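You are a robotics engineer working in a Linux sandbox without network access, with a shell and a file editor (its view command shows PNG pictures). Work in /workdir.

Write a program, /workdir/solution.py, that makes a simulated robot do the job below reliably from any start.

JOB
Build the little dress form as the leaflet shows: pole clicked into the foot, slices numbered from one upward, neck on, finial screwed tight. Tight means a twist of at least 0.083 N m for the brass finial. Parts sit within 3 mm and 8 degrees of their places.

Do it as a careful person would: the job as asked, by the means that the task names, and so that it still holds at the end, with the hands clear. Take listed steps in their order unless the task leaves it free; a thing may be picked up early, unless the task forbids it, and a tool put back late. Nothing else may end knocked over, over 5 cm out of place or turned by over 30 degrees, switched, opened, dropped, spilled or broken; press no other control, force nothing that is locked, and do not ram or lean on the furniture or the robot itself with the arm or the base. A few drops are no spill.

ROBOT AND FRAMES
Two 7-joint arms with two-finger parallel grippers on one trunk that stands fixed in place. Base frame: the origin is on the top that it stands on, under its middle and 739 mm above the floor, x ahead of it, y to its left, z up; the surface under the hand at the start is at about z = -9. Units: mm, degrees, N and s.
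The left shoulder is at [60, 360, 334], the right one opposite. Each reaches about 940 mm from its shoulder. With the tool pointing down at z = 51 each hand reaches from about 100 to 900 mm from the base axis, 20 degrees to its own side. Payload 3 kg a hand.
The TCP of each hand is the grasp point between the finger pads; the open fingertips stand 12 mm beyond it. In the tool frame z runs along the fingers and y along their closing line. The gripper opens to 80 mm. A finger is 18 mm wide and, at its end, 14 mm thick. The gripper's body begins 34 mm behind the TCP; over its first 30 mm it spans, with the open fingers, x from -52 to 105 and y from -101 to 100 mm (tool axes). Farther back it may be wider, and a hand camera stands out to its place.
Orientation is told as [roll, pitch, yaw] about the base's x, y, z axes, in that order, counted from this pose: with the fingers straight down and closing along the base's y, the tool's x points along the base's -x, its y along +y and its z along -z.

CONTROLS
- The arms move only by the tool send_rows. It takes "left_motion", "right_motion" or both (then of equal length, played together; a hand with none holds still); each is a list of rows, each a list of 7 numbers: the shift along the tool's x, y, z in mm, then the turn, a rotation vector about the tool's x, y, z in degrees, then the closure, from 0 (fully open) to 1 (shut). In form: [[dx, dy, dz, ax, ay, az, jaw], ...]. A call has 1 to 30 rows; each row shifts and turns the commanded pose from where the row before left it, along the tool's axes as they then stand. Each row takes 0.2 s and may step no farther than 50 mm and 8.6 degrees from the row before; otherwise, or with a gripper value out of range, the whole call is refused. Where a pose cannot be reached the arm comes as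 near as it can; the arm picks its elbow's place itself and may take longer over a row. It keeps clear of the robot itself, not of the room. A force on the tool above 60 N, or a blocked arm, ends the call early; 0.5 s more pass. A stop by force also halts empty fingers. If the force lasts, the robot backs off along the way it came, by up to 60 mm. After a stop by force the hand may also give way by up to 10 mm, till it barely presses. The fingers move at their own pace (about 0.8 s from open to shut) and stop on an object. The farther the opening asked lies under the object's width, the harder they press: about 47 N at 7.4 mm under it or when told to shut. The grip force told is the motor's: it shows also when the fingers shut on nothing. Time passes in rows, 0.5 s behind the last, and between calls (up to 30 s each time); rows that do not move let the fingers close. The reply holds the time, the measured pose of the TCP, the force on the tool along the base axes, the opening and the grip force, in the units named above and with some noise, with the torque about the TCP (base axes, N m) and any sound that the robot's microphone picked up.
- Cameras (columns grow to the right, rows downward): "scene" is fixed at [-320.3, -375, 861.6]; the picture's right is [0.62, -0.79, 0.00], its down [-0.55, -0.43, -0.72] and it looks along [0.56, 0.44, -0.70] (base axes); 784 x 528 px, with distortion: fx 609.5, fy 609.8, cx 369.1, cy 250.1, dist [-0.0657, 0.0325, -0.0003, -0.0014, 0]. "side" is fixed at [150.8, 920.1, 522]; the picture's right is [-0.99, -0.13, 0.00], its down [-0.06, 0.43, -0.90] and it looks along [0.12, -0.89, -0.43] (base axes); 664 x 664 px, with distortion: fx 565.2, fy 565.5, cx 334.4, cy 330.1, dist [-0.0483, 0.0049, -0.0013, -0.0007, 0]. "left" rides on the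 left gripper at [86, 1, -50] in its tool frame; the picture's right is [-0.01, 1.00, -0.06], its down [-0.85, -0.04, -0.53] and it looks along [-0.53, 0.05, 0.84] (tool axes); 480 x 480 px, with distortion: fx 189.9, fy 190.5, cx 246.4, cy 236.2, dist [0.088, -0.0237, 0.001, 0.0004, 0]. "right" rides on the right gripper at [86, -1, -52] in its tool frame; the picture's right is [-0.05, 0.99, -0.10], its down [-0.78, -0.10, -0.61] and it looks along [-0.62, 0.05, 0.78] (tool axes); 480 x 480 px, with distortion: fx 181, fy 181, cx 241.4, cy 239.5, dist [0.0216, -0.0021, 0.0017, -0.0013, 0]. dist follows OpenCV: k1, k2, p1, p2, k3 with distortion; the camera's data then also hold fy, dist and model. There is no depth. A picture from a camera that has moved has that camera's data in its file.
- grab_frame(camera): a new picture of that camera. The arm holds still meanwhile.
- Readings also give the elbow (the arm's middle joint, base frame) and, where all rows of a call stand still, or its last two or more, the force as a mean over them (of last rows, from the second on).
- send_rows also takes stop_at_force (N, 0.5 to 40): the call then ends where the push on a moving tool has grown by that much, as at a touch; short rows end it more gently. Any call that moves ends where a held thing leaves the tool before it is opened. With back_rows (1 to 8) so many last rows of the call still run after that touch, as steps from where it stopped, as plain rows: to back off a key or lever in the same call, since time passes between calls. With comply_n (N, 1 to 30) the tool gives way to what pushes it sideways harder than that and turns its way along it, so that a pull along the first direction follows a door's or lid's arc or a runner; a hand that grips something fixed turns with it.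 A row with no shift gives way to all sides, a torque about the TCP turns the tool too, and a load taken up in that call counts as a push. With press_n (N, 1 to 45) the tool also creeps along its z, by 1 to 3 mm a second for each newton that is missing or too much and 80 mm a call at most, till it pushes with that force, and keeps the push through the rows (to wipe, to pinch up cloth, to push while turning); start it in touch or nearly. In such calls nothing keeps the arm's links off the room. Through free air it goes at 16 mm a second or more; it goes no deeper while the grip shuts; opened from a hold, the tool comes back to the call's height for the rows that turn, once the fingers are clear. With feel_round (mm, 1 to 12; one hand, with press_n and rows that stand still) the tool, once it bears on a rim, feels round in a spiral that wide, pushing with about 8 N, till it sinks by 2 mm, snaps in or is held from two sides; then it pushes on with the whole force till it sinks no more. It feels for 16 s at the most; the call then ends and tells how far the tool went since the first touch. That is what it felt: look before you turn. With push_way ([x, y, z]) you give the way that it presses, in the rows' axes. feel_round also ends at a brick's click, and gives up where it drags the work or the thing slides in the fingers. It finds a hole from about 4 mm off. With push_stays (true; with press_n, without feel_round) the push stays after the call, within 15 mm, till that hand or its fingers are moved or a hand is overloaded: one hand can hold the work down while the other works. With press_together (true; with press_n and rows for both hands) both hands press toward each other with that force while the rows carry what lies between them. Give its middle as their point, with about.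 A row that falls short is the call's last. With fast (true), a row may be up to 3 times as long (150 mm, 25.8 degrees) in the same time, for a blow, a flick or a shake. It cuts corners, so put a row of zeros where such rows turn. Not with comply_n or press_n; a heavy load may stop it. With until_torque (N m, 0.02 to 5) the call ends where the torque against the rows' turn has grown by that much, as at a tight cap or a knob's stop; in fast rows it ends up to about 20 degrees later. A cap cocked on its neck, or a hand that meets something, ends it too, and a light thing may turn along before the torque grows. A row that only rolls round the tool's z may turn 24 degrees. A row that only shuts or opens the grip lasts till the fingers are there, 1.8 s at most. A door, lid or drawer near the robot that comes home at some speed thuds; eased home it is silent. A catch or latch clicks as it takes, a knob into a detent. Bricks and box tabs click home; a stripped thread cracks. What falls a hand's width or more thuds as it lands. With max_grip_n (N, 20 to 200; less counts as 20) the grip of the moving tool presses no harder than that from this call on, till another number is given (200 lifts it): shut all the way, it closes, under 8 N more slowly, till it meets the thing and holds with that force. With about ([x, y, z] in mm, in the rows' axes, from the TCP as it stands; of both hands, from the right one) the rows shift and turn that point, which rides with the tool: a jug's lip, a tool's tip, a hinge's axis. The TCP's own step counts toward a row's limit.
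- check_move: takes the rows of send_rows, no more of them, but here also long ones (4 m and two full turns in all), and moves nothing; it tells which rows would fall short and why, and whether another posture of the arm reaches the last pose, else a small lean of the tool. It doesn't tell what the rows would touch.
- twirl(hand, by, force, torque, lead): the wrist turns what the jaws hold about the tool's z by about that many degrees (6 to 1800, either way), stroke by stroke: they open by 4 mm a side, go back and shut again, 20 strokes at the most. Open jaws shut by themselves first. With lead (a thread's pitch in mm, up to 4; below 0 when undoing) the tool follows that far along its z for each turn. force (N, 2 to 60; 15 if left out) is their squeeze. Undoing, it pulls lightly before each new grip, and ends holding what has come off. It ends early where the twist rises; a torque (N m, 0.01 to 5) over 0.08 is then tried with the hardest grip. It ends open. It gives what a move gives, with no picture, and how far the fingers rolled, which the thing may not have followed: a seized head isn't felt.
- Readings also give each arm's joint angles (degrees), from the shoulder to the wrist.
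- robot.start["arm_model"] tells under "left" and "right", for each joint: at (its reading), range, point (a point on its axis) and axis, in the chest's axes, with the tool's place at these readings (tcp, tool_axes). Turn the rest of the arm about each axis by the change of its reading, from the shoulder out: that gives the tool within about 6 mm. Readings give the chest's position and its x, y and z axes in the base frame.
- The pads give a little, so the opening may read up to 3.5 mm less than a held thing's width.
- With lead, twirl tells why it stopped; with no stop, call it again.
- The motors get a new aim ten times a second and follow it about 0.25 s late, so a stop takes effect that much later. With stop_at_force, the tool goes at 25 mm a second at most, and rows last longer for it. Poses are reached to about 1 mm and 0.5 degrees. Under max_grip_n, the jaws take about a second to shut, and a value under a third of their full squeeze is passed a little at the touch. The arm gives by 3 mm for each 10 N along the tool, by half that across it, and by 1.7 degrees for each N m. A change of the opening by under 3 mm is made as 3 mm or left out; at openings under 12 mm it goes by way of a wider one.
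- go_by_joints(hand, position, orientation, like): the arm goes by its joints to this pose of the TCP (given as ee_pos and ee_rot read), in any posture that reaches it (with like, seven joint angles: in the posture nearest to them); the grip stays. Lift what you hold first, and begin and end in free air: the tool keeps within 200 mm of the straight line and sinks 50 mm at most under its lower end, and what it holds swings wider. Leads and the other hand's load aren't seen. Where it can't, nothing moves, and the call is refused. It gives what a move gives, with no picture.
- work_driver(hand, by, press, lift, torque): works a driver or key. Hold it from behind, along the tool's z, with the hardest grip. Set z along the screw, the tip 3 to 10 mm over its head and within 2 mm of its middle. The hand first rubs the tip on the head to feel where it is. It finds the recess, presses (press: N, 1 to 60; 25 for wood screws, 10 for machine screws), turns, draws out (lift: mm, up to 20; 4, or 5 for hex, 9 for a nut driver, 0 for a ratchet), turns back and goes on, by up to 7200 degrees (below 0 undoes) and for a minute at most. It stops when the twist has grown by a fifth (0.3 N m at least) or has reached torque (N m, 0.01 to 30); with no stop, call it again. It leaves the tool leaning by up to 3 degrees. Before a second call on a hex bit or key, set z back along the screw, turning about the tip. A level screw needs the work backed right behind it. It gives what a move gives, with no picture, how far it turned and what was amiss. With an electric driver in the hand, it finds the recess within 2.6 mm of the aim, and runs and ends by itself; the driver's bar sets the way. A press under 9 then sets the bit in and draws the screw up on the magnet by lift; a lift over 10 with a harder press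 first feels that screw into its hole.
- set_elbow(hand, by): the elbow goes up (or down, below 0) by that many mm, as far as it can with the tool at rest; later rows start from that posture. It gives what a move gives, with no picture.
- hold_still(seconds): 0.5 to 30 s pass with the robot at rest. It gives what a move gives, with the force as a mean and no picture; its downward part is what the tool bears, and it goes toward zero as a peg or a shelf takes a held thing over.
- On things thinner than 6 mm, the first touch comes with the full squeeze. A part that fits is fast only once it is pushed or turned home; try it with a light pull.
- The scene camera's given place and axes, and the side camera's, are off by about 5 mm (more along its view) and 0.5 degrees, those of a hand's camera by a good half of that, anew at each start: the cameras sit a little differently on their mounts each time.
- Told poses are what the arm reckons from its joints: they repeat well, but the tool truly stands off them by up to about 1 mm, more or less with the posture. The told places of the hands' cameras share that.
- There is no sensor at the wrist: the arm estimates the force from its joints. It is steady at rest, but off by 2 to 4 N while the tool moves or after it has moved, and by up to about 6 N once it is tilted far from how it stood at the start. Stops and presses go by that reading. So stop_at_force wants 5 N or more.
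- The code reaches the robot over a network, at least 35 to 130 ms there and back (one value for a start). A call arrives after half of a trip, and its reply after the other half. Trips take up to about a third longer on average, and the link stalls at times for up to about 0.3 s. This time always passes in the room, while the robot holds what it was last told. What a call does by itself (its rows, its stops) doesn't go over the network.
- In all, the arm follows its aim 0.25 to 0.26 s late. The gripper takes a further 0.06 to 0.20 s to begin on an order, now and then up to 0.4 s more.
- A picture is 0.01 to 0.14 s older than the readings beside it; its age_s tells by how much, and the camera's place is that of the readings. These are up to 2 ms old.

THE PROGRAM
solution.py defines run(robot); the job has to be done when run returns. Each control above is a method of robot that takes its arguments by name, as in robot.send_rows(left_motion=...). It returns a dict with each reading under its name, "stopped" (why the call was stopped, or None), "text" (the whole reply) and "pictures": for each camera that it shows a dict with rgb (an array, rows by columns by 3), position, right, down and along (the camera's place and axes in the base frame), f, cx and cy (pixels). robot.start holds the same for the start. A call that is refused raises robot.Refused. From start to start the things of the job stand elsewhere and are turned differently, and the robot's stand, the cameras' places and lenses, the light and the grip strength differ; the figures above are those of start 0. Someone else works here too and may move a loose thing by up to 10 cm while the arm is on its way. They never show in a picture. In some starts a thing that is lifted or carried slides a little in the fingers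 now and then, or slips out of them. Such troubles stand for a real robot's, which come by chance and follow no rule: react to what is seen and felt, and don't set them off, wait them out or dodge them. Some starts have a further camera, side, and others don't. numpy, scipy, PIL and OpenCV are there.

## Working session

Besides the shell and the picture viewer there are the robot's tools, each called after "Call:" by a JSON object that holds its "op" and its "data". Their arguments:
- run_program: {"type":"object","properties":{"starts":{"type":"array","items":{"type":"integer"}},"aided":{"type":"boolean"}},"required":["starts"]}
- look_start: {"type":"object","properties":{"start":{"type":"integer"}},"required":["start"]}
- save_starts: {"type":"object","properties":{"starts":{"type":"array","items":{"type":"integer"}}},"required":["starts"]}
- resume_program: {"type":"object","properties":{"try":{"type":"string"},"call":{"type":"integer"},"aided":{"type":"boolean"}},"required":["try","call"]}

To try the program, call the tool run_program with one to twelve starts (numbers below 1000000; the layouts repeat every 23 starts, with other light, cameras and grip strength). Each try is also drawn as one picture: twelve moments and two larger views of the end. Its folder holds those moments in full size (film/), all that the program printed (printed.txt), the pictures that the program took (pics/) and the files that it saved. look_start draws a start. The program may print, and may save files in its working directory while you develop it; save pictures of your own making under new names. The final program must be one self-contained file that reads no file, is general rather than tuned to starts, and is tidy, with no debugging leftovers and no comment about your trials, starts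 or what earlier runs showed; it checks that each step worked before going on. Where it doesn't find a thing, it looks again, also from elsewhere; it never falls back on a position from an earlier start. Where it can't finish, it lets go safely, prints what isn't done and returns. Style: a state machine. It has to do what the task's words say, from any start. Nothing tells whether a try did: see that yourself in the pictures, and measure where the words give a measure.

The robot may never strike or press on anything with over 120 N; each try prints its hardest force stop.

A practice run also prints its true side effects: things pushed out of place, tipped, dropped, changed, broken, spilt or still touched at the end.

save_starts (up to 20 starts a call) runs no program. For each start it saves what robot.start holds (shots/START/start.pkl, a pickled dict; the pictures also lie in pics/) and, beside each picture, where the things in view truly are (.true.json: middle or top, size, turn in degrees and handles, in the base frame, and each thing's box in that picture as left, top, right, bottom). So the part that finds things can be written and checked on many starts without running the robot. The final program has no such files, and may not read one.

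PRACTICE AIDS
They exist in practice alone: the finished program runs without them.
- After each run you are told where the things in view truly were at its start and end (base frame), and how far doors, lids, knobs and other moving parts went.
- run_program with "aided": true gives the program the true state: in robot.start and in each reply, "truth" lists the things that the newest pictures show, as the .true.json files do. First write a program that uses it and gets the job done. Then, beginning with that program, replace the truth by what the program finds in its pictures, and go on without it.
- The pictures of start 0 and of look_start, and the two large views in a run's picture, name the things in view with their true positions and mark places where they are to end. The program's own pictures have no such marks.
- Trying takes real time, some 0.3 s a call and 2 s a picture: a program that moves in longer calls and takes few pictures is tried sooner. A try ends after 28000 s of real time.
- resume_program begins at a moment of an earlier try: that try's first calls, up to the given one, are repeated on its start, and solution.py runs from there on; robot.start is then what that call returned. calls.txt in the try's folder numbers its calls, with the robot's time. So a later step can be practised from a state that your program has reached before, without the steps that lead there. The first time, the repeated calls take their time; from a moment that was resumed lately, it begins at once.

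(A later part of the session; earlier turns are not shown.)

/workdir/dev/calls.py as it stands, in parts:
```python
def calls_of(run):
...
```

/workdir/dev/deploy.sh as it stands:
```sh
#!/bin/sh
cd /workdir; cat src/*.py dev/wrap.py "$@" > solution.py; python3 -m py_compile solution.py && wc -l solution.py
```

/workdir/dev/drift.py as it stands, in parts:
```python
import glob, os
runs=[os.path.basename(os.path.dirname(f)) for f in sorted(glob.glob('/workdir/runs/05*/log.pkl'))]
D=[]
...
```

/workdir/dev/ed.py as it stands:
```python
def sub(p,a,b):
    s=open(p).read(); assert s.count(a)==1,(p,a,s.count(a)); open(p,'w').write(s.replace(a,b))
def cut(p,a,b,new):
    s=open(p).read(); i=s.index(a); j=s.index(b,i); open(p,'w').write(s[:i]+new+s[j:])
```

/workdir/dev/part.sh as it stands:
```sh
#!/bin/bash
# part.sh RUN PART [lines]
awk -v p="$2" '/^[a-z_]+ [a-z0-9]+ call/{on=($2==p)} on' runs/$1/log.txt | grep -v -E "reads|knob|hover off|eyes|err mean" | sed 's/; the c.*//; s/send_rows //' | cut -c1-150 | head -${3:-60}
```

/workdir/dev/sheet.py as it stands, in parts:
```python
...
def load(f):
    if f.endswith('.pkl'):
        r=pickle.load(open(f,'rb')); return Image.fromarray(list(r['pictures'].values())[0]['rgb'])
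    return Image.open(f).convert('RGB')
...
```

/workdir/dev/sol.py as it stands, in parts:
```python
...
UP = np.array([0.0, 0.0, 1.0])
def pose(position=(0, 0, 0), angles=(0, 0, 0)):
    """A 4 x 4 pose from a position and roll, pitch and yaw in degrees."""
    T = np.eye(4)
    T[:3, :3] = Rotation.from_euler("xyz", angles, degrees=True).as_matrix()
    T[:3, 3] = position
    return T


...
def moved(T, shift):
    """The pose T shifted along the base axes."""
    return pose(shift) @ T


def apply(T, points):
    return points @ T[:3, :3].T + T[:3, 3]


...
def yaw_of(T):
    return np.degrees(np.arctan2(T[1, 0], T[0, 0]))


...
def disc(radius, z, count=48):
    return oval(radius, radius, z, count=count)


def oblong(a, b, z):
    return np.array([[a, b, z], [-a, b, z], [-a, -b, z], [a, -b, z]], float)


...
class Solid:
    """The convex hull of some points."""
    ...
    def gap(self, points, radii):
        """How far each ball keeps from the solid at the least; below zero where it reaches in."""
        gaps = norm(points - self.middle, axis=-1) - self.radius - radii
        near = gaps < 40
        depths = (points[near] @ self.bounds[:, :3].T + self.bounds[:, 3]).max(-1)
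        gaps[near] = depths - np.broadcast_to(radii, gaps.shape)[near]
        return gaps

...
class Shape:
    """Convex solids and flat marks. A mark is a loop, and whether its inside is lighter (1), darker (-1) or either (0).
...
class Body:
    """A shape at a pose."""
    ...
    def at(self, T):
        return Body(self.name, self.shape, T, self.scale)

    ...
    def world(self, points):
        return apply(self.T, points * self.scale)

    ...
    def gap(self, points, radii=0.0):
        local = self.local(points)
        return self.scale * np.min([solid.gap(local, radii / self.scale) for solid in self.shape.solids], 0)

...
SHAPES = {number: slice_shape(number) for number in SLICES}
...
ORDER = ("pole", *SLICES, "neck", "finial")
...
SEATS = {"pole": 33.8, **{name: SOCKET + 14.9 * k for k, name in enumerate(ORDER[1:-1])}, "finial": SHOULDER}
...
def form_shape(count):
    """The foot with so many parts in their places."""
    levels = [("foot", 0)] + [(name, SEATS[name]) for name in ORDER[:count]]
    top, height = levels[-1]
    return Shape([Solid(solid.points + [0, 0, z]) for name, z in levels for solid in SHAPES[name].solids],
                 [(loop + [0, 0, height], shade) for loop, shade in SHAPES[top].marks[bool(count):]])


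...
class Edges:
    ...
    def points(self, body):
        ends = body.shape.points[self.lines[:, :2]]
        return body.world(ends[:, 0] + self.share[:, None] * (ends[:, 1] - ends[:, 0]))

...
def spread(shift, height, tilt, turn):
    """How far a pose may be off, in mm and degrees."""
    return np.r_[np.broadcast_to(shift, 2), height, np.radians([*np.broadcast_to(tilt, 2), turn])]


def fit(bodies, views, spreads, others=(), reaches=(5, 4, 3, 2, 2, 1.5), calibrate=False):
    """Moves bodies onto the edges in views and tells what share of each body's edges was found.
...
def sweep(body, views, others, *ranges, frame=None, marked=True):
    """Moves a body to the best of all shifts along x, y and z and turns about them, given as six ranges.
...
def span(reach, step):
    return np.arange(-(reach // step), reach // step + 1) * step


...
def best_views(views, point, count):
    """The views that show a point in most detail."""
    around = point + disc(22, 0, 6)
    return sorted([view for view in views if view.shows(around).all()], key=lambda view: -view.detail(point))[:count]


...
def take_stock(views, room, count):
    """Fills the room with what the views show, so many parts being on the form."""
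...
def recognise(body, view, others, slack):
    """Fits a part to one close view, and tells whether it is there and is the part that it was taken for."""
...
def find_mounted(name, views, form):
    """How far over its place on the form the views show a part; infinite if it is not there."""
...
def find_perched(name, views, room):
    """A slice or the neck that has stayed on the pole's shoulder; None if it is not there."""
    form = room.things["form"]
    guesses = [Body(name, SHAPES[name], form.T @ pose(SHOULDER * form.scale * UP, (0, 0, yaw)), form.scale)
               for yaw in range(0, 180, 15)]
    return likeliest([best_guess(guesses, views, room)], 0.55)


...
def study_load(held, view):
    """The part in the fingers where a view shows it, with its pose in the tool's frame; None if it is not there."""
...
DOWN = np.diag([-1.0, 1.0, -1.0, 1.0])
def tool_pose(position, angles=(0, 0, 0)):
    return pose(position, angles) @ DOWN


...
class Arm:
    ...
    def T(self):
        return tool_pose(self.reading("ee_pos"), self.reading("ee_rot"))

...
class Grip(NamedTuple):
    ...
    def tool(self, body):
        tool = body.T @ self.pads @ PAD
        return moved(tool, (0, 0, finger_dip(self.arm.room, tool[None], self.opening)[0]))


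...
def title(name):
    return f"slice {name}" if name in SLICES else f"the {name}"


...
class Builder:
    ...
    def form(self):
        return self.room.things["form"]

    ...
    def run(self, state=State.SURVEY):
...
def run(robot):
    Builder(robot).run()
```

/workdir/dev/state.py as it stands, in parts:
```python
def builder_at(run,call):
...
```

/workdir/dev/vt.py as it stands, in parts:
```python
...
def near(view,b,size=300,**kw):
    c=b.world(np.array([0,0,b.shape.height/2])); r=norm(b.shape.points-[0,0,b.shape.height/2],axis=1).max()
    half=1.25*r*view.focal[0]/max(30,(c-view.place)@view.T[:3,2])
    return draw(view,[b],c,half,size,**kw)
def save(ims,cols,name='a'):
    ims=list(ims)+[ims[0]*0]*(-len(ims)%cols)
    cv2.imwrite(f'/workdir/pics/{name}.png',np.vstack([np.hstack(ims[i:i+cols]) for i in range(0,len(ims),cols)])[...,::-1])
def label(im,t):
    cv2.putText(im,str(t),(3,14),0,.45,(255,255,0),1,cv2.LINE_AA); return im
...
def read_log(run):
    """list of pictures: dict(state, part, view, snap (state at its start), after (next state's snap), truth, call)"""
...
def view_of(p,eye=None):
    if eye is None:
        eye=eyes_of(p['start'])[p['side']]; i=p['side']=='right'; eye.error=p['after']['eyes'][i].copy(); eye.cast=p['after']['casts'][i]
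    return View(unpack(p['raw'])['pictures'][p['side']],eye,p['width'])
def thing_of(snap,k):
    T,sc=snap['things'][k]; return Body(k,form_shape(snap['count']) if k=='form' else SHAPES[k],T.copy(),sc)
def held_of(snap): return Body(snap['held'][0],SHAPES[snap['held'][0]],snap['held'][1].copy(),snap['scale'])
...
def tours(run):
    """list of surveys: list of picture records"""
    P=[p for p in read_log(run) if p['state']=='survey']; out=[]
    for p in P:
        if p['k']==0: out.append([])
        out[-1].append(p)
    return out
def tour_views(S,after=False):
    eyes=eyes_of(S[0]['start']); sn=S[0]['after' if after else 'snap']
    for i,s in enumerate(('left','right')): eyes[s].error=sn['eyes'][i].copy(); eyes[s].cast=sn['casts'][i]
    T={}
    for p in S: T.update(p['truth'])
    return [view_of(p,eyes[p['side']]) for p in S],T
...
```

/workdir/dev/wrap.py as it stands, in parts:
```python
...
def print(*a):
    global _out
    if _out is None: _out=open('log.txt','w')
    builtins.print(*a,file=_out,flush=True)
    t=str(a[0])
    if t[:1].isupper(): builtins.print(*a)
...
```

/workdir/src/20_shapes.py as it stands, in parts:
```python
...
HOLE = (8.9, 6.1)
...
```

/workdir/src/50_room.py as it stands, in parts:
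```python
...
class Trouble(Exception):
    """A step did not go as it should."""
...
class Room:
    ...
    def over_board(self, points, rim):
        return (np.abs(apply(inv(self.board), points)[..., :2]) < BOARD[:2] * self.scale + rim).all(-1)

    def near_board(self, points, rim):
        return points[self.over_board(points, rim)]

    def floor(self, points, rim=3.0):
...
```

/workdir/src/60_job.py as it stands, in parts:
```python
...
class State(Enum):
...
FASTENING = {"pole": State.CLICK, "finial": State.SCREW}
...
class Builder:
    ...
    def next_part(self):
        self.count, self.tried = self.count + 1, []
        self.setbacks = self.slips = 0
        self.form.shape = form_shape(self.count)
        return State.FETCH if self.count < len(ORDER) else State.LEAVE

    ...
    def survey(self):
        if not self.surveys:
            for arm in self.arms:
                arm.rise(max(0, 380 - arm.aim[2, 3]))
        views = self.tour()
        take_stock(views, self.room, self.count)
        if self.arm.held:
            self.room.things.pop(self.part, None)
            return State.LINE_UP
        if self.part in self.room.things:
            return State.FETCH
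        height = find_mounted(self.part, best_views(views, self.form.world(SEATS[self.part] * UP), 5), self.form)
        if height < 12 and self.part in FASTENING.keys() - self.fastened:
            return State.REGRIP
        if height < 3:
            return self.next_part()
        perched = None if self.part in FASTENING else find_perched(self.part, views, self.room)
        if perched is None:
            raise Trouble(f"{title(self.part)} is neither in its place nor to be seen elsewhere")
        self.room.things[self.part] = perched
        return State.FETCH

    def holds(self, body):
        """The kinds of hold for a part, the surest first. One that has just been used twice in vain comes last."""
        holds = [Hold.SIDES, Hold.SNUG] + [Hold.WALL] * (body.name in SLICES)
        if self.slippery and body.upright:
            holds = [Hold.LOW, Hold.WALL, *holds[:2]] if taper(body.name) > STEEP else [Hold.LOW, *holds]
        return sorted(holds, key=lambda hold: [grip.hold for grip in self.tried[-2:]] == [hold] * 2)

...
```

View /workdir/pics/a.png

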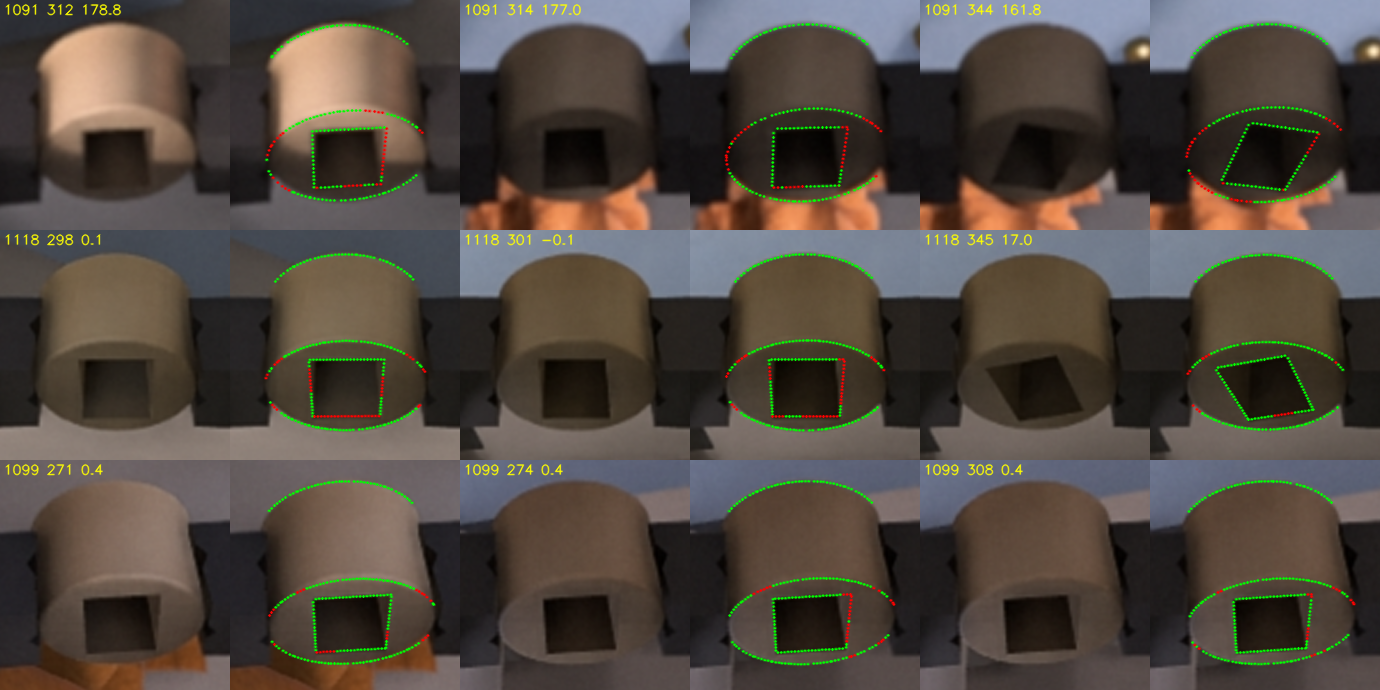

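```bash
cd /workdir && sed -n 28,90p src/20_shapes.py | cut -c1-170; cat > dev/bias.py <<'E'
import glob,os
from multiprocessing import Pool
def one(run):
    C=calls_of(run); out=[]; prev=None
    for i,c in enumerate(C[1:],1):
        if isinstance(c[2],str) or c[0]=='grab_frame': continue
        if c[3][0]=='lower' and 'stop_at_force' in c[1]:
            sn=c[3][1]; s=sn['arm']; H=sn['held'][1]; entry=sn['way'][1]
            T0=tool_pose(prev[s+'_ee_pos'],prev[s+'_ee_rot']); T=tool_pose(c[2][s+'_ee_pos'],c[2][s+'_ee_rot'])
            off=(T@H-entry@H)[:3,3]; off0=(T0@H-entry@H)[:3,3]; R=pose(angles=(0,0,yaw_of(entry@DOWN)))[:3,:3]
            out.append((run,sn['held'][0],s,-off[2],(R.T@off0)[:2],(R.T@off)[:2],R.T@(np.array(c[2][s+'_wrist_force'])-prev[s+'_wrist_force']),hs(held_of(sn))))
        prev=c[2]
    return out
runs=[f.split('/')[1] for f in sorted(glob.glob('runs/059*/log.pkl')+glob.glob('runs/06*/log.pkl'))]
with Pool(2) as p: R=sum(p.map(one,runs),[])
pickle.dump(R,open('/tmp/bias.pkl','wb'))
import matplotlib; matplotlib.use('Agg')
E
./py < dev/bias.py; ./py <<'E'
R=pickle.load(open('/tmp/bias.pkl','rb'))
ims=[]
for names,lim in ((['neck'],20),([1],20),([2,3,4,5,6,7,8],20),(['pole'],14)):
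    im=np.full((330,330,3),255,'u1'); cv2.line(im,(165,0),(165,330),(200,200,200)); cv2.line(im,(0,165),(330,165),(200,200,200)); cv2.circle(im,(165,165),70,(200,200,200))
    for r in R:
        if r[1] in names and '1072' not in r[0]: cv2.circle(im,tuple((165+70*r[4]*[1,-1]).astype(int).tolist()),3,(0,170,0) if r[3]>lim else (255,0,0),-1)
    ok=[r for r in R if r[1] in names and r[3]>lim]
    print(names,len(ok),'off0',np.mean([r[4] for r in ok],0),np.std([r[4] for r in ok],0),'off',np.mean([r[5] for r in ok],0),np.std([r[5] for r in ok],0),'held',np.median([r[7] for r in ok],0))
    cv2.putText(im,str(names),(3,14),0,.5,(0,0,0)); ims.append(im)
save(ims,4)
E
```

```text
BULGES = {2: [(41.7, 26.8, 7.3)], 6: [(36.9, 26.0, 7.3)], 8: [(42.8, 21.1, 5.8), (38.4, 18.2, 10.9)]}
SLICES = range(1, 9)
SLICE_HEIGHT = 14.55
HOLE = (8.9, 6.1)
BOARD = np.array([136.0, 328.0, 6.0])  # half depth, half length, thickness
HOLDER_ON_BOARD = np.array([89.0, -103.2, 0.0])


def slice_shape(number):
    """Odd slices are pale with dark ink, even ones dark with white ink. Each bears its underlined number twice."""
    rings = [(*SEAMS[number - 1], 0), *BULGES.get(number, []), (*SEAMS[number], SLICE_HEIGHT)]
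    digit = [np.array([[*map(int, point.split(",")), 0] for point in loop.split()]) / 10 + [0, 1.5, 0]
             for loop in DIGITS[number].split(";")]
    ink = [loop + [17.4, 0, SLICE_HEIGHT] for loop in [*digit, oblong(4.3, 0.95, 0) - [0, 8.1, 0]]]
    pale = number % 2
    marks = [(loop * [side, side, 1], -1 if pale else 1) for loop in ink for side in (1, -1)]
    return Shape([Solid(*[oval(*ring, 2.4) for ring in rings])], [(oblong(*HOLE, SLICE_HEIGHT), -pale), *marks],
                 oblong(*HOLE, 0))


SHAPES = {number: slice_shape(number) for number in SLICES}
INK = {number: Shape([], SHAPES[number].marks[1:]) for number in SLICES}
SHAPES["neck"] = Shape([Solid(disc(15.5, 0.2), disc(14.0, 16.6))], [(oblong(*HOLE, 16.6), -1)], oblong(*HOLE, 0.2))
SHAPES["finial"] = Shape([Solid(disc(13.2, 0.2), disc(13.2, 10.3), disc(5.5, 13.9)),
                          Solid(disc(5.5, 13.9), disc(7.7, 19.9), disc(7.4, 21.8), disc(1.8, 27.9))],
                         underside=disc(2.8, 0.2, 16))
SHAPES["foot"] = Shape([Solid(disc(51.2, 0.9), disc(51.2, 10.3), disc(17.9, 19.2)), Solid(disc(18.7, 33.4), disc(18.3, 54.2))],
                       [(oblong(8.7, 5.9, 54.2), -1)])
SHAPES["pole"] = Shape([Solid(oblong(8.36, 5.5, 0), oblong(8.36, 5.5, 155.9), oblong(6.55, 3.7, 157.7)),
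                        Solid(disc(2.55, 157.7, 16), disc(2.55, 167.2, 16))])
SHAPES["stud"] = Shape([Solid(disc(2.55, 160.5, 16), disc(2.55, 167.2, 16))])
SHAPES["holder"] = Shape([Solid(oblong(20.6, 17.7, 0), oblong(20.6, 17.7, 22.9))])
SHAPES["sheet"] = Shape([Solid(corners([0], [-210, 210], [3]), corners([150.5], [-210, 210], [263.7]), [[151, 0, 260]])])
SHAPES["leaflet"] = Shape([Solid(SHAPES["sheet"].points, corners([193], [-210, 210], [0]))])  # with the prop behind it
SHAPES["board"] = Shape([Solid(oblong(*BOARD[:2], -BOARD[2]), oblong(*BOARD[:2], 0))])

ORDER = ("pole", *SLICES, "neck", "finial")
SOCKET, SHOULDER, TIP = 54.2, 191.5, 201.0  # heights in the finished form
SEATS = {"pole": 33.8, **{name: SOCKET + 14.9 * k for k, name in enumerate(ORDER[1:-1])}, "finial": SHOULDER}
SHAPES["tip"] = Shape([Solid(solid.points.clip(min=[-9, -9, 115]) + SEATS["pole"] * UP) for solid in SHAPES["pole"].solids])


@cache
def form_shape(count):
    """The foot with so many parts in their places."""
    levels = [("foot", 0)] + [(name, SEATS[name]) for name in ORDER[:count]]
    top, height = levels[-1]
    return Shape([Solid(solid.points + [0, 0, z]) for name, z in levels for solid in SHAPES[name].solids],
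                 [(loop + [0, 0, height], shade) for loop, shade in SHAPES[top].marks[bool(count):]])


def hand_bodies(tool, opening):
    """The fingers and the palm, somewhat large, as they stand in the way of the hand's own camera."""
    return [Body("hand", FINGER, tool @ pose(angles=(0, 0, turn)) @ pose((0, opening / 2, 0))) for turn in (0, 180)] + [
        Body("hand", PALM, tool)]


FINGER = Shape([Solid(corners([-9.5, 9.5], [0, 15], [12.5, -7])),
                Solid(corners([-9.5, 9.5], [5, 16], [-5]), corners([-11, 11], [3, 28], [-36]))])
PAD = pose((0, 0, -6))  # the TCP, seen from the middle of the part of the pads that is used
PALM = Shape([Solid(corners([-21, 21], [-103, 103], [-33]), corners([-33, 33], [-103, 103], [-90]))])


['neck'] 48 off0 [-0.24 -0.01] [0.41 0.49] off [-0.25  0.02] [0.45 0.36] held [ -1.     0.3  -12.85   0.05   0.4    0.4 ]
[1] 48 off0 [-0.06  0.06] [0.29 0.26] off [-0.05 -0.06] [0.3  0.35] held [ -0.2    0.3  -13.2   -0.05  -0.15  -0.2 ]
[2, 3, 4, 5, 6, 7, 8] 337 off0 [ 0. -0.] [0.3  0.27] off [ 0.08 -0.04] [0.33 0.31] held [ -0.2   0.3 -13.1   0.    0.    0. ]
['pole'] 48 off0 [-0.06  0.14] [0.53 0.4 ] off [-0.09 -0.07] [0.57 0.33] held [   0.05    0.2  -144.55    0.      0.     -0.1 ]Traceback (most recent call last):
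  File "/tmp/t_15742.py", line 20, in <module>
    import matplotlib; matplotlib.use('Agg')
    ^^^^^^^^^^^^^^^^^
ModuleNotFoundError: No module named 'matplotlib'
```

View /workdir/pics/a.png

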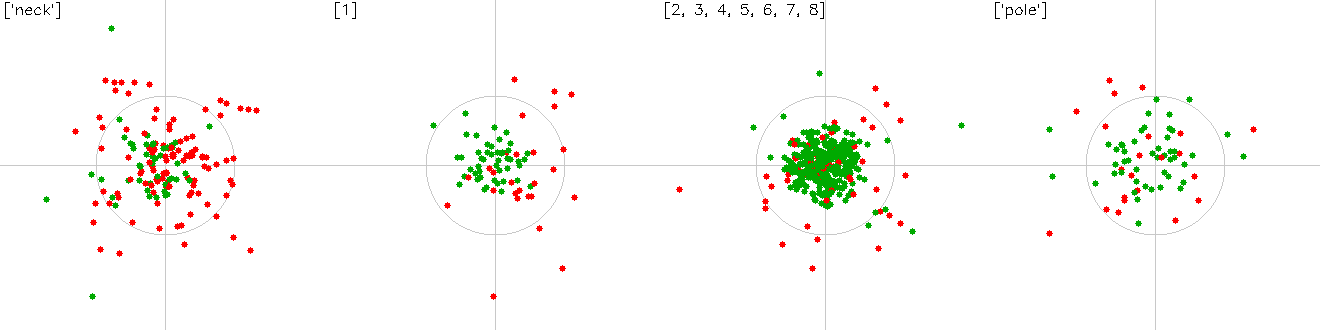

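```bash
cd /workdir && cat > dev/neckdata.py <<'E'
import glob
from multiprocessing import Pool
def one(run):
    P=[p for p in read_log(run) if p['part']=='neck' and p['state'] in('fetch','line_up') and p['after']['held']]
    P=[p for p in P if p['state']=='line_up'][:1]
    for p in P: p['run']=run
    return P
runs=[f.split('/')[1] for f in sorted(glob.glob('runs/059*/log.pkl')+glob.glob('runs/06*/log.pkl'))]
with Pool(2) as p: R=sum(p.map(one,runs),[])
pickle.dump(R,open('/tmp/neck.pkl','wb')); print(len(R))
import json
for s in (0,1,2):
    T={}
    for f in glob.glob(f'/workdir/shots/{s}/pics/*.true.json'):
        for t in json.load(open(f))['things']: T[t['name']]=t
    print(T['wooden neck']['size'],T['flat pole']['size'],T['number one slice']['size'])
E
./py < dev/neckdata.py; sed -n 60,152p src/30_views.py; ./py <<'E'
R=pickle.load(open('/tmp/neck.pkl','rb')); ims=[]
R=sorted(R,key=lambda p:hs(held_of(p['after']))[0])[:4]
for p in R:
    v=view_of(p); h=held_of(p['after']); b=h.at(v.tool@h.T)
    v.image=(v.image*(130/np.percentile(near(v,b,dots=False),60))).clip(0,255)
    ims.append(label(near(v,b,size=400),f"{p['run'][-4:]} {hs(h)}"))
save(ims,4)
E
```

```text
48
[29.0, 29.0, 17.0] [17.0, 11.0, 167.0] [86.0, 54.0, 15.0]
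[31.0, 31.0, 18.0] [18.0, 12.0, 177.0] [91.0, 58.0, 16.0]
[29.0, 29.0, 17.0] [17.0, 11.0, 166.0] [86.0, 54.0, 15.0]
        self.T = moved(self.tool @ self.eye.mount @ nudge(self.eye.error), self.error)
        self.place = self.T[:3, 3]

    def project(self, points, widest=3.3):
        """Pixels of points, and whether they lie ahead of the lens."""
        seen = (points - self.place) @ self.T[:3, :3]
        depth = np.maximum(seen[..., 2], 1.0)
        x, y = seen[..., 0] / depth, seen[..., 1] / depth
        r = np.minimum(x * x + y * y, widest)
        k1, k2, p1, p2, k3 = self.lens
        gain = 1 + r * (k1 + r * (k2 + r * k3))
        bent = np.stack([x * gain + 2 * p1 * x * y + p2 * (r + 2 * x * x),
                         y * gain + 2 * p2 * x * y + p1 * (r + 2 * y * y)], -1)
        return bent * self.focal + self.centre, (seen[..., 2] > 5) & (r < widest)

    def shows(self, points):
        """Whether points lie in the picture, clear of the hand."""
        pixels, ahead = self.project(points)
        return ahead & (sample(self.clear, pixels.reshape(-1, *pixels.shape[-2:])).reshape(ahead.shape) > 0.5)

    def detail(self, points):
        """Pixels to the square millimetre on a level surface at these points."""
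        rays = points - self.place
        depth = np.maximum(rays @ self.T[:3, 2], 0.6 * norm(rays, axis=-1))
        return self.focal[0] ** 2 * np.maximum(-rays[..., 2], 0) / depth ** 3


# ---------------------------------------------------------------- fitting shapes to the edges in pictures

class Edges:
    """Points along the edges that a body should show in a view."""

    def __init__(self, view, body, others, marked=True):
        lines = body.shape.lines(body.local(view.place), marked)
        ends = body.world(body.shape.points)[lines[:, :2]]
        pixels, ahead = view.project(ends)
        long = norm(ends[:, 1] - ends[:, 0], axis=1) > 250
        lengths = np.where(long, 300, norm(pixels[:, 1] - pixels[:, 0], axis=1).clip(max=400) * ahead.any(1))
        reach = np.cumsum(lengths)
        steps = np.arange(0.5, lengths.sum(), 1.5)
        which = np.searchsorted(reach, steps)
        self.share = (reach[which] - steps) / lengths[which]
        self.lines = lines[which]
        points = self.points(body)
        pixels, keep = view.project(points)
        keep &= (np.abs(pixels / view.image.shape[1::-1] - 0.5) < 0.49).all(1)
        for other, grow in [(body, -0.1)] + [(other, 0.7) for other in view.hand + others if other is not body]:
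            keep[keep] = ~other.hides(points[keep], view.place, grow)
        self.share, self.lines = self.share[keep], self.lines[keep]

    def __len__(self):
        return len(self.lines)

    def points(self, body):
        ends = body.shape.points[self.lines[:, :2]]
        return body.world(ends[:, 0] + self.share[:, None] * (ends[:, 1] - ends[:, 0]))

    def geometry(self, view, body):
        """The points, their pixels, the normals there, and how far the edge moves in the picture with its point."""
        points = self.points(body)
        pixels = view.project(points[:, None] + 0.1 * np.eye(4, 3, -1))[0]
        slopes = (pixels[:, 1:] - pixels[:, :1]) / 0.1
        ends = body.shape.points[self.lines[:, :2]]
        along = np.einsum("ni,nij->nj", (ends[:, 1] - ends[:, 0]) @ body.T[:3, :3].T, slopes)
        normals = along[:, ::-1] * [1, -1] / (norm(along, axis=1)[:, None] + 1e-9)
        return points, pixels[:, 0], normals, np.einsum("nij,nj->ni", slopes, normals)

    def strength(self, change):
        """How well changes of colour across the edges, one row to a point, suit them."""
        light = change.mean(-1)
        shade = self.lines[:, 2:]
        return np.where(shade == 0, np.sqrt(light ** 2 + 2 * ((change - light[..., None]) ** 2).sum(-1)),
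                        np.maximum(shade * light, 0))

    def match(self, view, pixels, normals, reach):
        """The offset of the likeliest edge in the picture from each point, and how far to trust it."""
        offsets = np.arange(-reach - 0.5, reach + 0.75, 0.5)
        across, along = normals[:, None], (normals[:, ::-1] * [1, -1])[:, None]
        spots = pixels[:, None] + offsets[:, None] * across
        strength = self.strength(sum(side * sample(view.smooth, spots + k * along + 0.6 * side * across)
                                     for k, side in product((-1.2, 0, 1.2), (1, -1))) / 3.6)
        before, at, after = strength[:, :-2], strength[:, 1:-1], strength[:, 2:]
        score = np.sqrt(at) * ((at >= before) & (at > after)) * np.exp(-(offsets[1:-1] / reach) ** 2)
        best = np.arange(len(score)), score.argmax(1)
        fine = 0.25 * (after[best] - before[best]) / np.maximum(2 * at[best] - before[best] - after[best], 1e-6)
        return offsets[1:-1][best[1]] + np.clip(fine, -0.25, 0.25), np.clip((at[best] - 1.5) / 5, 0, 1) * (score[best] > 0)


def spread(shift, height, tilt, turn):
    """How far a pose may be off, in mm and degrees."""
    return np.r_[np.broadcast_to(shift, 2), height, np.radians([*np.broadcast_to(tilt, 2), turn])]
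```

View /workdir/pics/a.png

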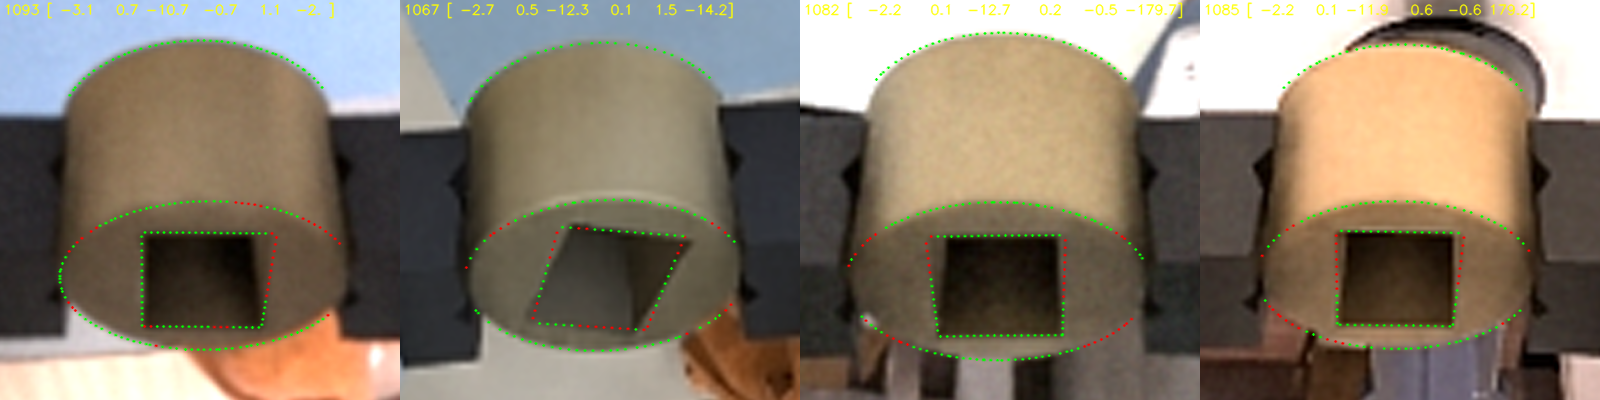

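```bash
cd /workdir && cat > dev/neck2.py <<'E'
import glob
from multiprocessing import Pool
def one(run):
    L=read_log(run); C=calls_of(run); out=[]
    for name in ('neck','finial',1,6):
        P=[p for p in L if p['part']==name and p['state'] in('fetch','line_up')]
        k=[i for i,p in enumerate(P) if p['state']=='line_up']
        if not k or k[0]<2 or P[k[0]-2]['k']!=0: continue
        pre,up,lu=P[k[0]-2:k[0]+1]
        if not lu['after']['held']: continue
        b=thing_of(pre['snap'],name); recognise(b,view_of(pre),[],spread(2,.3,.5,3)); s=pre['side']
        r=[C[i][2] for i in range(pre['call'],up['call']) if 'max_grip_n' in C[i][1]][-1]
        prior=b.at(inv(tool_pose(r[s+'_ee_pos'],r[s+'_ee_rot']))@b.T); h=held_of(lu['after']); v=view_of(lu)
        cam=apply(inv(v.tool),v.place); ray=(h.middle-cam)/norm(h.middle-cam); d=h.middle-prior.middle; al=d@ray
        H2=moved(h.T,-al*ray); tries=[]; prev=None
        for i in range(lu['call']+1,len(C)):
            c=C[i]
            if c[0]=='grab_frame': break
            if isinstance(c[2],str): continue
            if c[3][0]=='lower' and 'stop_at_force' in c[1]:
                entry=c[3][1]['way'][1]; T0=tool_pose(prev[s+'_ee_pos'],prev[s+'_ee_rot']); R=pose(angles=(0,0,yaw_of(entry@DOWN)))[:3,:3]
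                tries.append((entry[2,3]-c[2][s+'_ee_pos'][2],[(R.T@(T0@H-entry@h.T)[:3,3])[:2] for H in (h.T,H2,prior.T)]))
            prev=c[2]
        out.append((run,name,al,d-al*ray,hs(prior),hs(h),tries))
    return out
runs=[f.split('/')[1] for f in sorted(glob.glob('runs/059*/log.pkl')+glob.glob('runs/06*/log.pkl'))]
with Pool(2) as p: R=sum(p.map(one,runs),[])
pickle.dump(R,open('/tmp/neck2.pkl','wb'))
for name in ('neck','finial',1,6):
    A=np.array([[r[2],norm(r[3])] for r in R if r[1]==name]); print(name,'along',np.percentile(A[:,0],[0,10,50,90,100]),'across',np.percentile(A[:,1],[10,50,90,100]))
ims=[]
for j in range(3):
    im=np.full((400,400,3),255,'u1'); cv2.line(im,(200,0),(200,400),(200,200,200)); cv2.line(im,(0,200),(400,200),(200,200,200)); cv2.circle(im,(200,200),50,(200,200,200))
    for r in R:
        if r[1]=='neck':
            for dep,o in r[6]: cv2.circle(im,tuple((200+50*o[j]*[1,-1]).astype(int).tolist()),3,(0,170,0) if dep>20 else (255,170,0) if r[0][-4:] in('1091','1118') else (255,0,0),-1)
    ims.append(im)
save(ims,3)
E
./py < dev/neck2.py
```

```text
neck along [-4.1  -2.39 -1.13 -0.58 -0.16] across [0.19 0.55 1.08 1.5 ]
finial along [-3.17 -1.39 -0.46  0.31  3.71] across [0.27 0.68 1.16 6.02]
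1 along [-2.11 -0.95 -0.29  0.19  4.6 ] across [0.16 0.42 0.91 3.65]
6 along [-3.18 -1.73 -1.14 -0.62 -0.4 ] across [0.23 0.52 0.91 2.46]
```

View /workdir/pics/a.png

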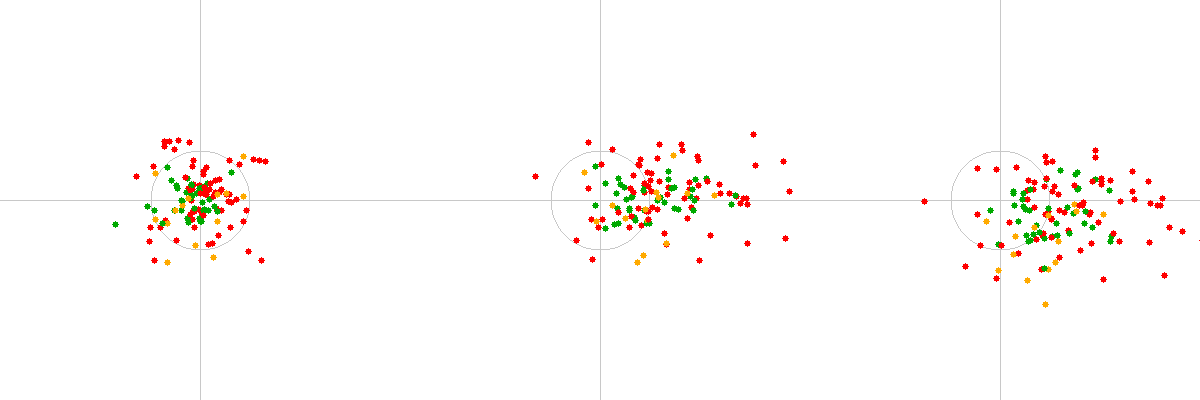

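```bash
cd /workdir && cat > dev/absent.py <<'E'
import glob
from multiprocessing import Pool
def share_of(name,views,form):
    seat = form.T @ pose(SEATS[name] * form.scale * UP)
    body, under = Body(name, SHAPES[name], seat, form.scale), [form.at(moved(form.T, -UP))]
    sweep(body, views, under, [0], [0], range(0, 9, 2), [0], [0], span(3, 3))
    share = fit([body], views, [spread(0.6, 3, 1, 3)], under, (3.4, 3, 2, 2, 1.5))[0]
    return round(float(share),2),round(float(body.T[2,3]-seat[2,3]),1)
def one(run):
    out=[]
    for S in tours(run):
        sn=S[0]['after']
        if 'form' not in sn['things']: continue
        V,_=tour_views(S,True); name=S[0]['part']; form=thing_of(sn,'form'); form.shape=form_shape(S[0]['snap']['count'])
        out.append((name,sn['count']>S[0]['snap']['count'],share_of(name,best_views(V,form.world(SEATS[name]*UP),5),form),run[-4:]))
    return out
runs=[f.split('/')[1] for f in sorted(glob.glob('runs/05*/log.pkl')+glob.glob('runs/06*/log.pkl'))]
with Pool(2) as p: R=sum(p.map(one,runs),[])
for name in ORDER:
    print(name,'absent',len([r for r in R if r[0]==name and not r[1]]),sorted([(*r[2],r[3]) for r in R if r[0]==name and not r[1]])[::-1][:3],'there',sorted([r[2][0] for r in R if r[0]==name and r[1]]))
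E
./py < dev/absent.py
```

```text
pole absent 73 [(0.17, -0.2, '1072'), (0.16, -0.1, '1047'), (0.16, -0.6, '1037')] there []
1 absent 1 [(0.11, 2.0, '1116')] there [0.72]
2 absent 5 [(0.4, -3.3, '1033'), (0.39, -4.9, '1098'), (0.38, -2.7, '1038')] there []
3 absent 7 [(0.42, 0.2, '1041'), (0.36, 0.0, '1068'), (0.34, -0.1, '1025')] there [0.78, 0.82, 0.85, 0.91]
4 absent 2 [(0.29, -0.4, '1061'), (0.23, -0.7, '1066')] there [0.87, 0.9]
5 absent 4 [(0.26, -0.2, '1078'), (0.2, -0.1, '1044'), (0.2, -0.2, '1038')] there []
6 absent 2 [(0.23, -1.4, '1063'), (0.17, -0.8, '1062')] there []
7 absent 6 [(0.31, 0.4, '1023'), (0.31, -0.2, '1088'), (0.25, -1.0, '1089')] there []
8 absent 4 [(0.35, 0.1, '1034'), (0.28, -1.6, '1064'), (0.23, -1.1, '1082')] there []
neck absent 3 [(0.85, -0.4, '1105'), (0.69, 1.1, '1082'), (0.22, 4.9, '1068')] there [0.68, 0.7, 0.72, 0.79, 0.8, 0.82, 0.83]
finial absent 4 [(0.35, -1.4, '1026'), (0.33, -1.6, '1037'), (0.32, -1.3, '1037')] there []
```

```bash
cd /workdir && python3 - <<'E'
exec(open('dev/ed.py').read())
cut('src/60_job.py','''        if self.arm.held:
            self.room.things.pop(self.part, None)
            return State.LINE_UP
''','''    def holds(''','''        body = self.room.things.pop(self.part, None)
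        if self.arm.held:
            return State.LINE_UP
        if not (body and body.upright):  # what looks like a tumbled part may be something else
            height = find_mounted(self.part, best_views(views, self.form.world(SEATS[self.part] * UP), 5), self.form)
            if height < 12 and self.part in FASTENING.keys() - self.fastened:
                return State.REGRIP
            if height < 3:
                return self.next_part()
        if body is None and self.part not in FASTENING:
            body = find_perched(self.part, views, self.room)
        if body is None:
            raise Trouble(f"{title(self.part)} is neither in its place nor to be seen elsewhere")
        self.room.things[self.part] = body
        return State.FETCH

''')
sub('src/50_room.py','''        return points[self.over_board(points, rim)]
''','''        """Those of the points that lie on the board or within a rim round it, and not inside the robot."""
        outside = np.all([body.gap(points) > -10 for body in self.stand if body.name == "stand"], 0)
        return points[self.over_board(points, rim) & outside]
''')
sub('src/20_shapes.py','''Shape([Solid(disc(15.5, 0.2), disc(14.0, 16.6))], [(oblong(*HOLE, 16.6), -1)]''','''Shape([Solid(disc(15.6, 0.2), disc(14.1, 16.7))], [(oblong(*HOLE, 16.7), -1)]''')
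E
./py <<'E'
R=pickle.load(open('/tmp/neck.pkl','rb')); D=[]
for p in R:
    v=view_of(p); h=held_of(p['after']); n=study_load(held_of(p['snap']),v); D.append((n.T-h.T)[:3,3]*[-1,1,-1])
print(np.mean(D,0),np.std(D,0))
B=builder_at('063_start1105',309); print(B.room.near_board(np.zeros((0,3)),10),B.room.near_board(np.array([[104,300,15.],[170,250,15],[104,300,-5.]]),190))
S=[S for S in tours('063_start1105') if S[0]['part']=='neck'][0]; V,_=tour_views(S); take_stock(V,B.room,9); print(list(B.room.things))
E
dev/part.sh 063_start1105 3 40 | grep -v "   slice\|guess\|load"; dev/part.sh 063_start1116 1 40 | grep -v "   slice\|guess\|load"; grep -B4 "left the tool" runs/063*/log.txt | grep "held \(left\|right\)\|line_up" | cut -c1-150
```

```text
[ 0.54 -0.   -0.39] [0.05 0.04 0.04]
[] [[170. 250.  15.]
 [104. 300.  -5.]]
['holder', 'leaflet', 'form', ('clutter', 0), 'finial']
fetch 3 call 89 pic 22 t 163.0
   recognise 3 0.82
FETCH: the fingers missed slice 3
recover 3 call 97 pic 23 t 175.5
   recognise 3 0.06
survey 3 call 101 pic 24 t 179.7
fetch 3 call 125 pic 34 t 219.3
   recognise 3 0.93
   held left [  0.35   0.65 -13.64] [ 0.2 -0.3 -0. ] w 51.4 tool [ 124.7 -146.9   74.7] [-0.5  0.6 10.4]
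line_up 3 call 135 pic 36 t 259.0
   form 0.75 tip 0.72 [ 0.1  -0.    0.16]
   held left [  0.3    0.66 -13.63] [ 0.1 -0.3 -0.1] w 51.4 tool [322.2 -89.9 243.7] [-0.2  0.2 18.2]
lower 3 call 139 pic 37 t 264.1
   lowered 39.7 [0. 0.] off [0.17 0.31]
inspect 3 call 143 pic 37 t 270.2
   mounted 3 0.73 [-0.16 -0.01  0.67]
fetch 1 call 50 pic 14 t 94.7
   recognise 1 0.97
FETCH: the fingers missed slice 1
recover 1 call 58 pic 15 t 108.1
   recognise 1 0.03
survey 1 call 62 pic 16 t 112.0
fetch 1 call 86 pic 26 t 152.9
   recognise 1 0.93
   held left [ 11.26  -0.54 -12.48] [  0.    0.8 -10.2] w 55.7 tool [405.6  87.6  73.2] [ 0.  -0.4 26.4]
line_up 1 call 97 pic 28 t 187.3
   form 0.75 tip 0.73 [-0.03  0.    0.23]
   held left [ 11.23  -0.52 -12.43] [  0.2   0.9 -10. ] w 55.7 tool [305.9 -64.  228.8] [ -0.5  -1.  -95.3]
lower 1 call 101 pic 29 t 193.7
   lowered 38.0 [0. 0.] off [0.27 0.08]
inspect 1 call 103 pic 29 t 198.0
   ! 104 ['heard: thud']
   mounted 1 0.9 [0.82 0.3  1.26]
runs/063_start1098/log.txt-   held right [ -2.17   0.57 -15.76] [  -1.    -8.8 -179.6] w 52.6 tool [226.2 323.6  73.6] [   8.9   -8.9 -177.3]
runs/063_start1098/log.txt-line_up 2 call 92 pic 20 t 149.8
runs/063_start1098/log.txt-   held right [ -2.17   0.57 -15.76] [  -1.    -8.8 -179.6] w 42.9 tool [354.4 172.9 205.4] [  1.2  -2.7 152.3]
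runs/063_start1118/log.txt-   held right [ -0.03   0.54 -13.02] [0.3 0.3 0.2] w 49.7 tool [227.2  91.8  81.5] [-0.1  0.  35. ]
runs/063_start1118/log.txt-line_up 3 call 102 pic 24 t 162.6
runs/063_start1118/log.txt-   held right [ -0.03   0.54 -13.02] [0.3 0.3 0.2] w 40.7 tool [289.7 143.1 193. ] [-0.2 -0.5 52.1]
```

```bash
cd /workdir && python3 - <<'E'
exec(open('dev/ed.py').read())
sub('src/50_room.py','''body.gap(points) > -10 for''','''body.gap(points + 30 * UP) > -10 for''')
E
./py <<'E'
B=builder_at('063_start1105',309); print(B.room.near_board(np.zeros((0,3)),10),B.room.near_board(np.array([[104,300,15.],[170,250,15],[104,300,-5.],[104,-51,8]]),190))
E
dev/deploy.sh
```

```text
[] [[170. 250.  15.]
 [104. -51.   8.]]
2097 solution.py
```

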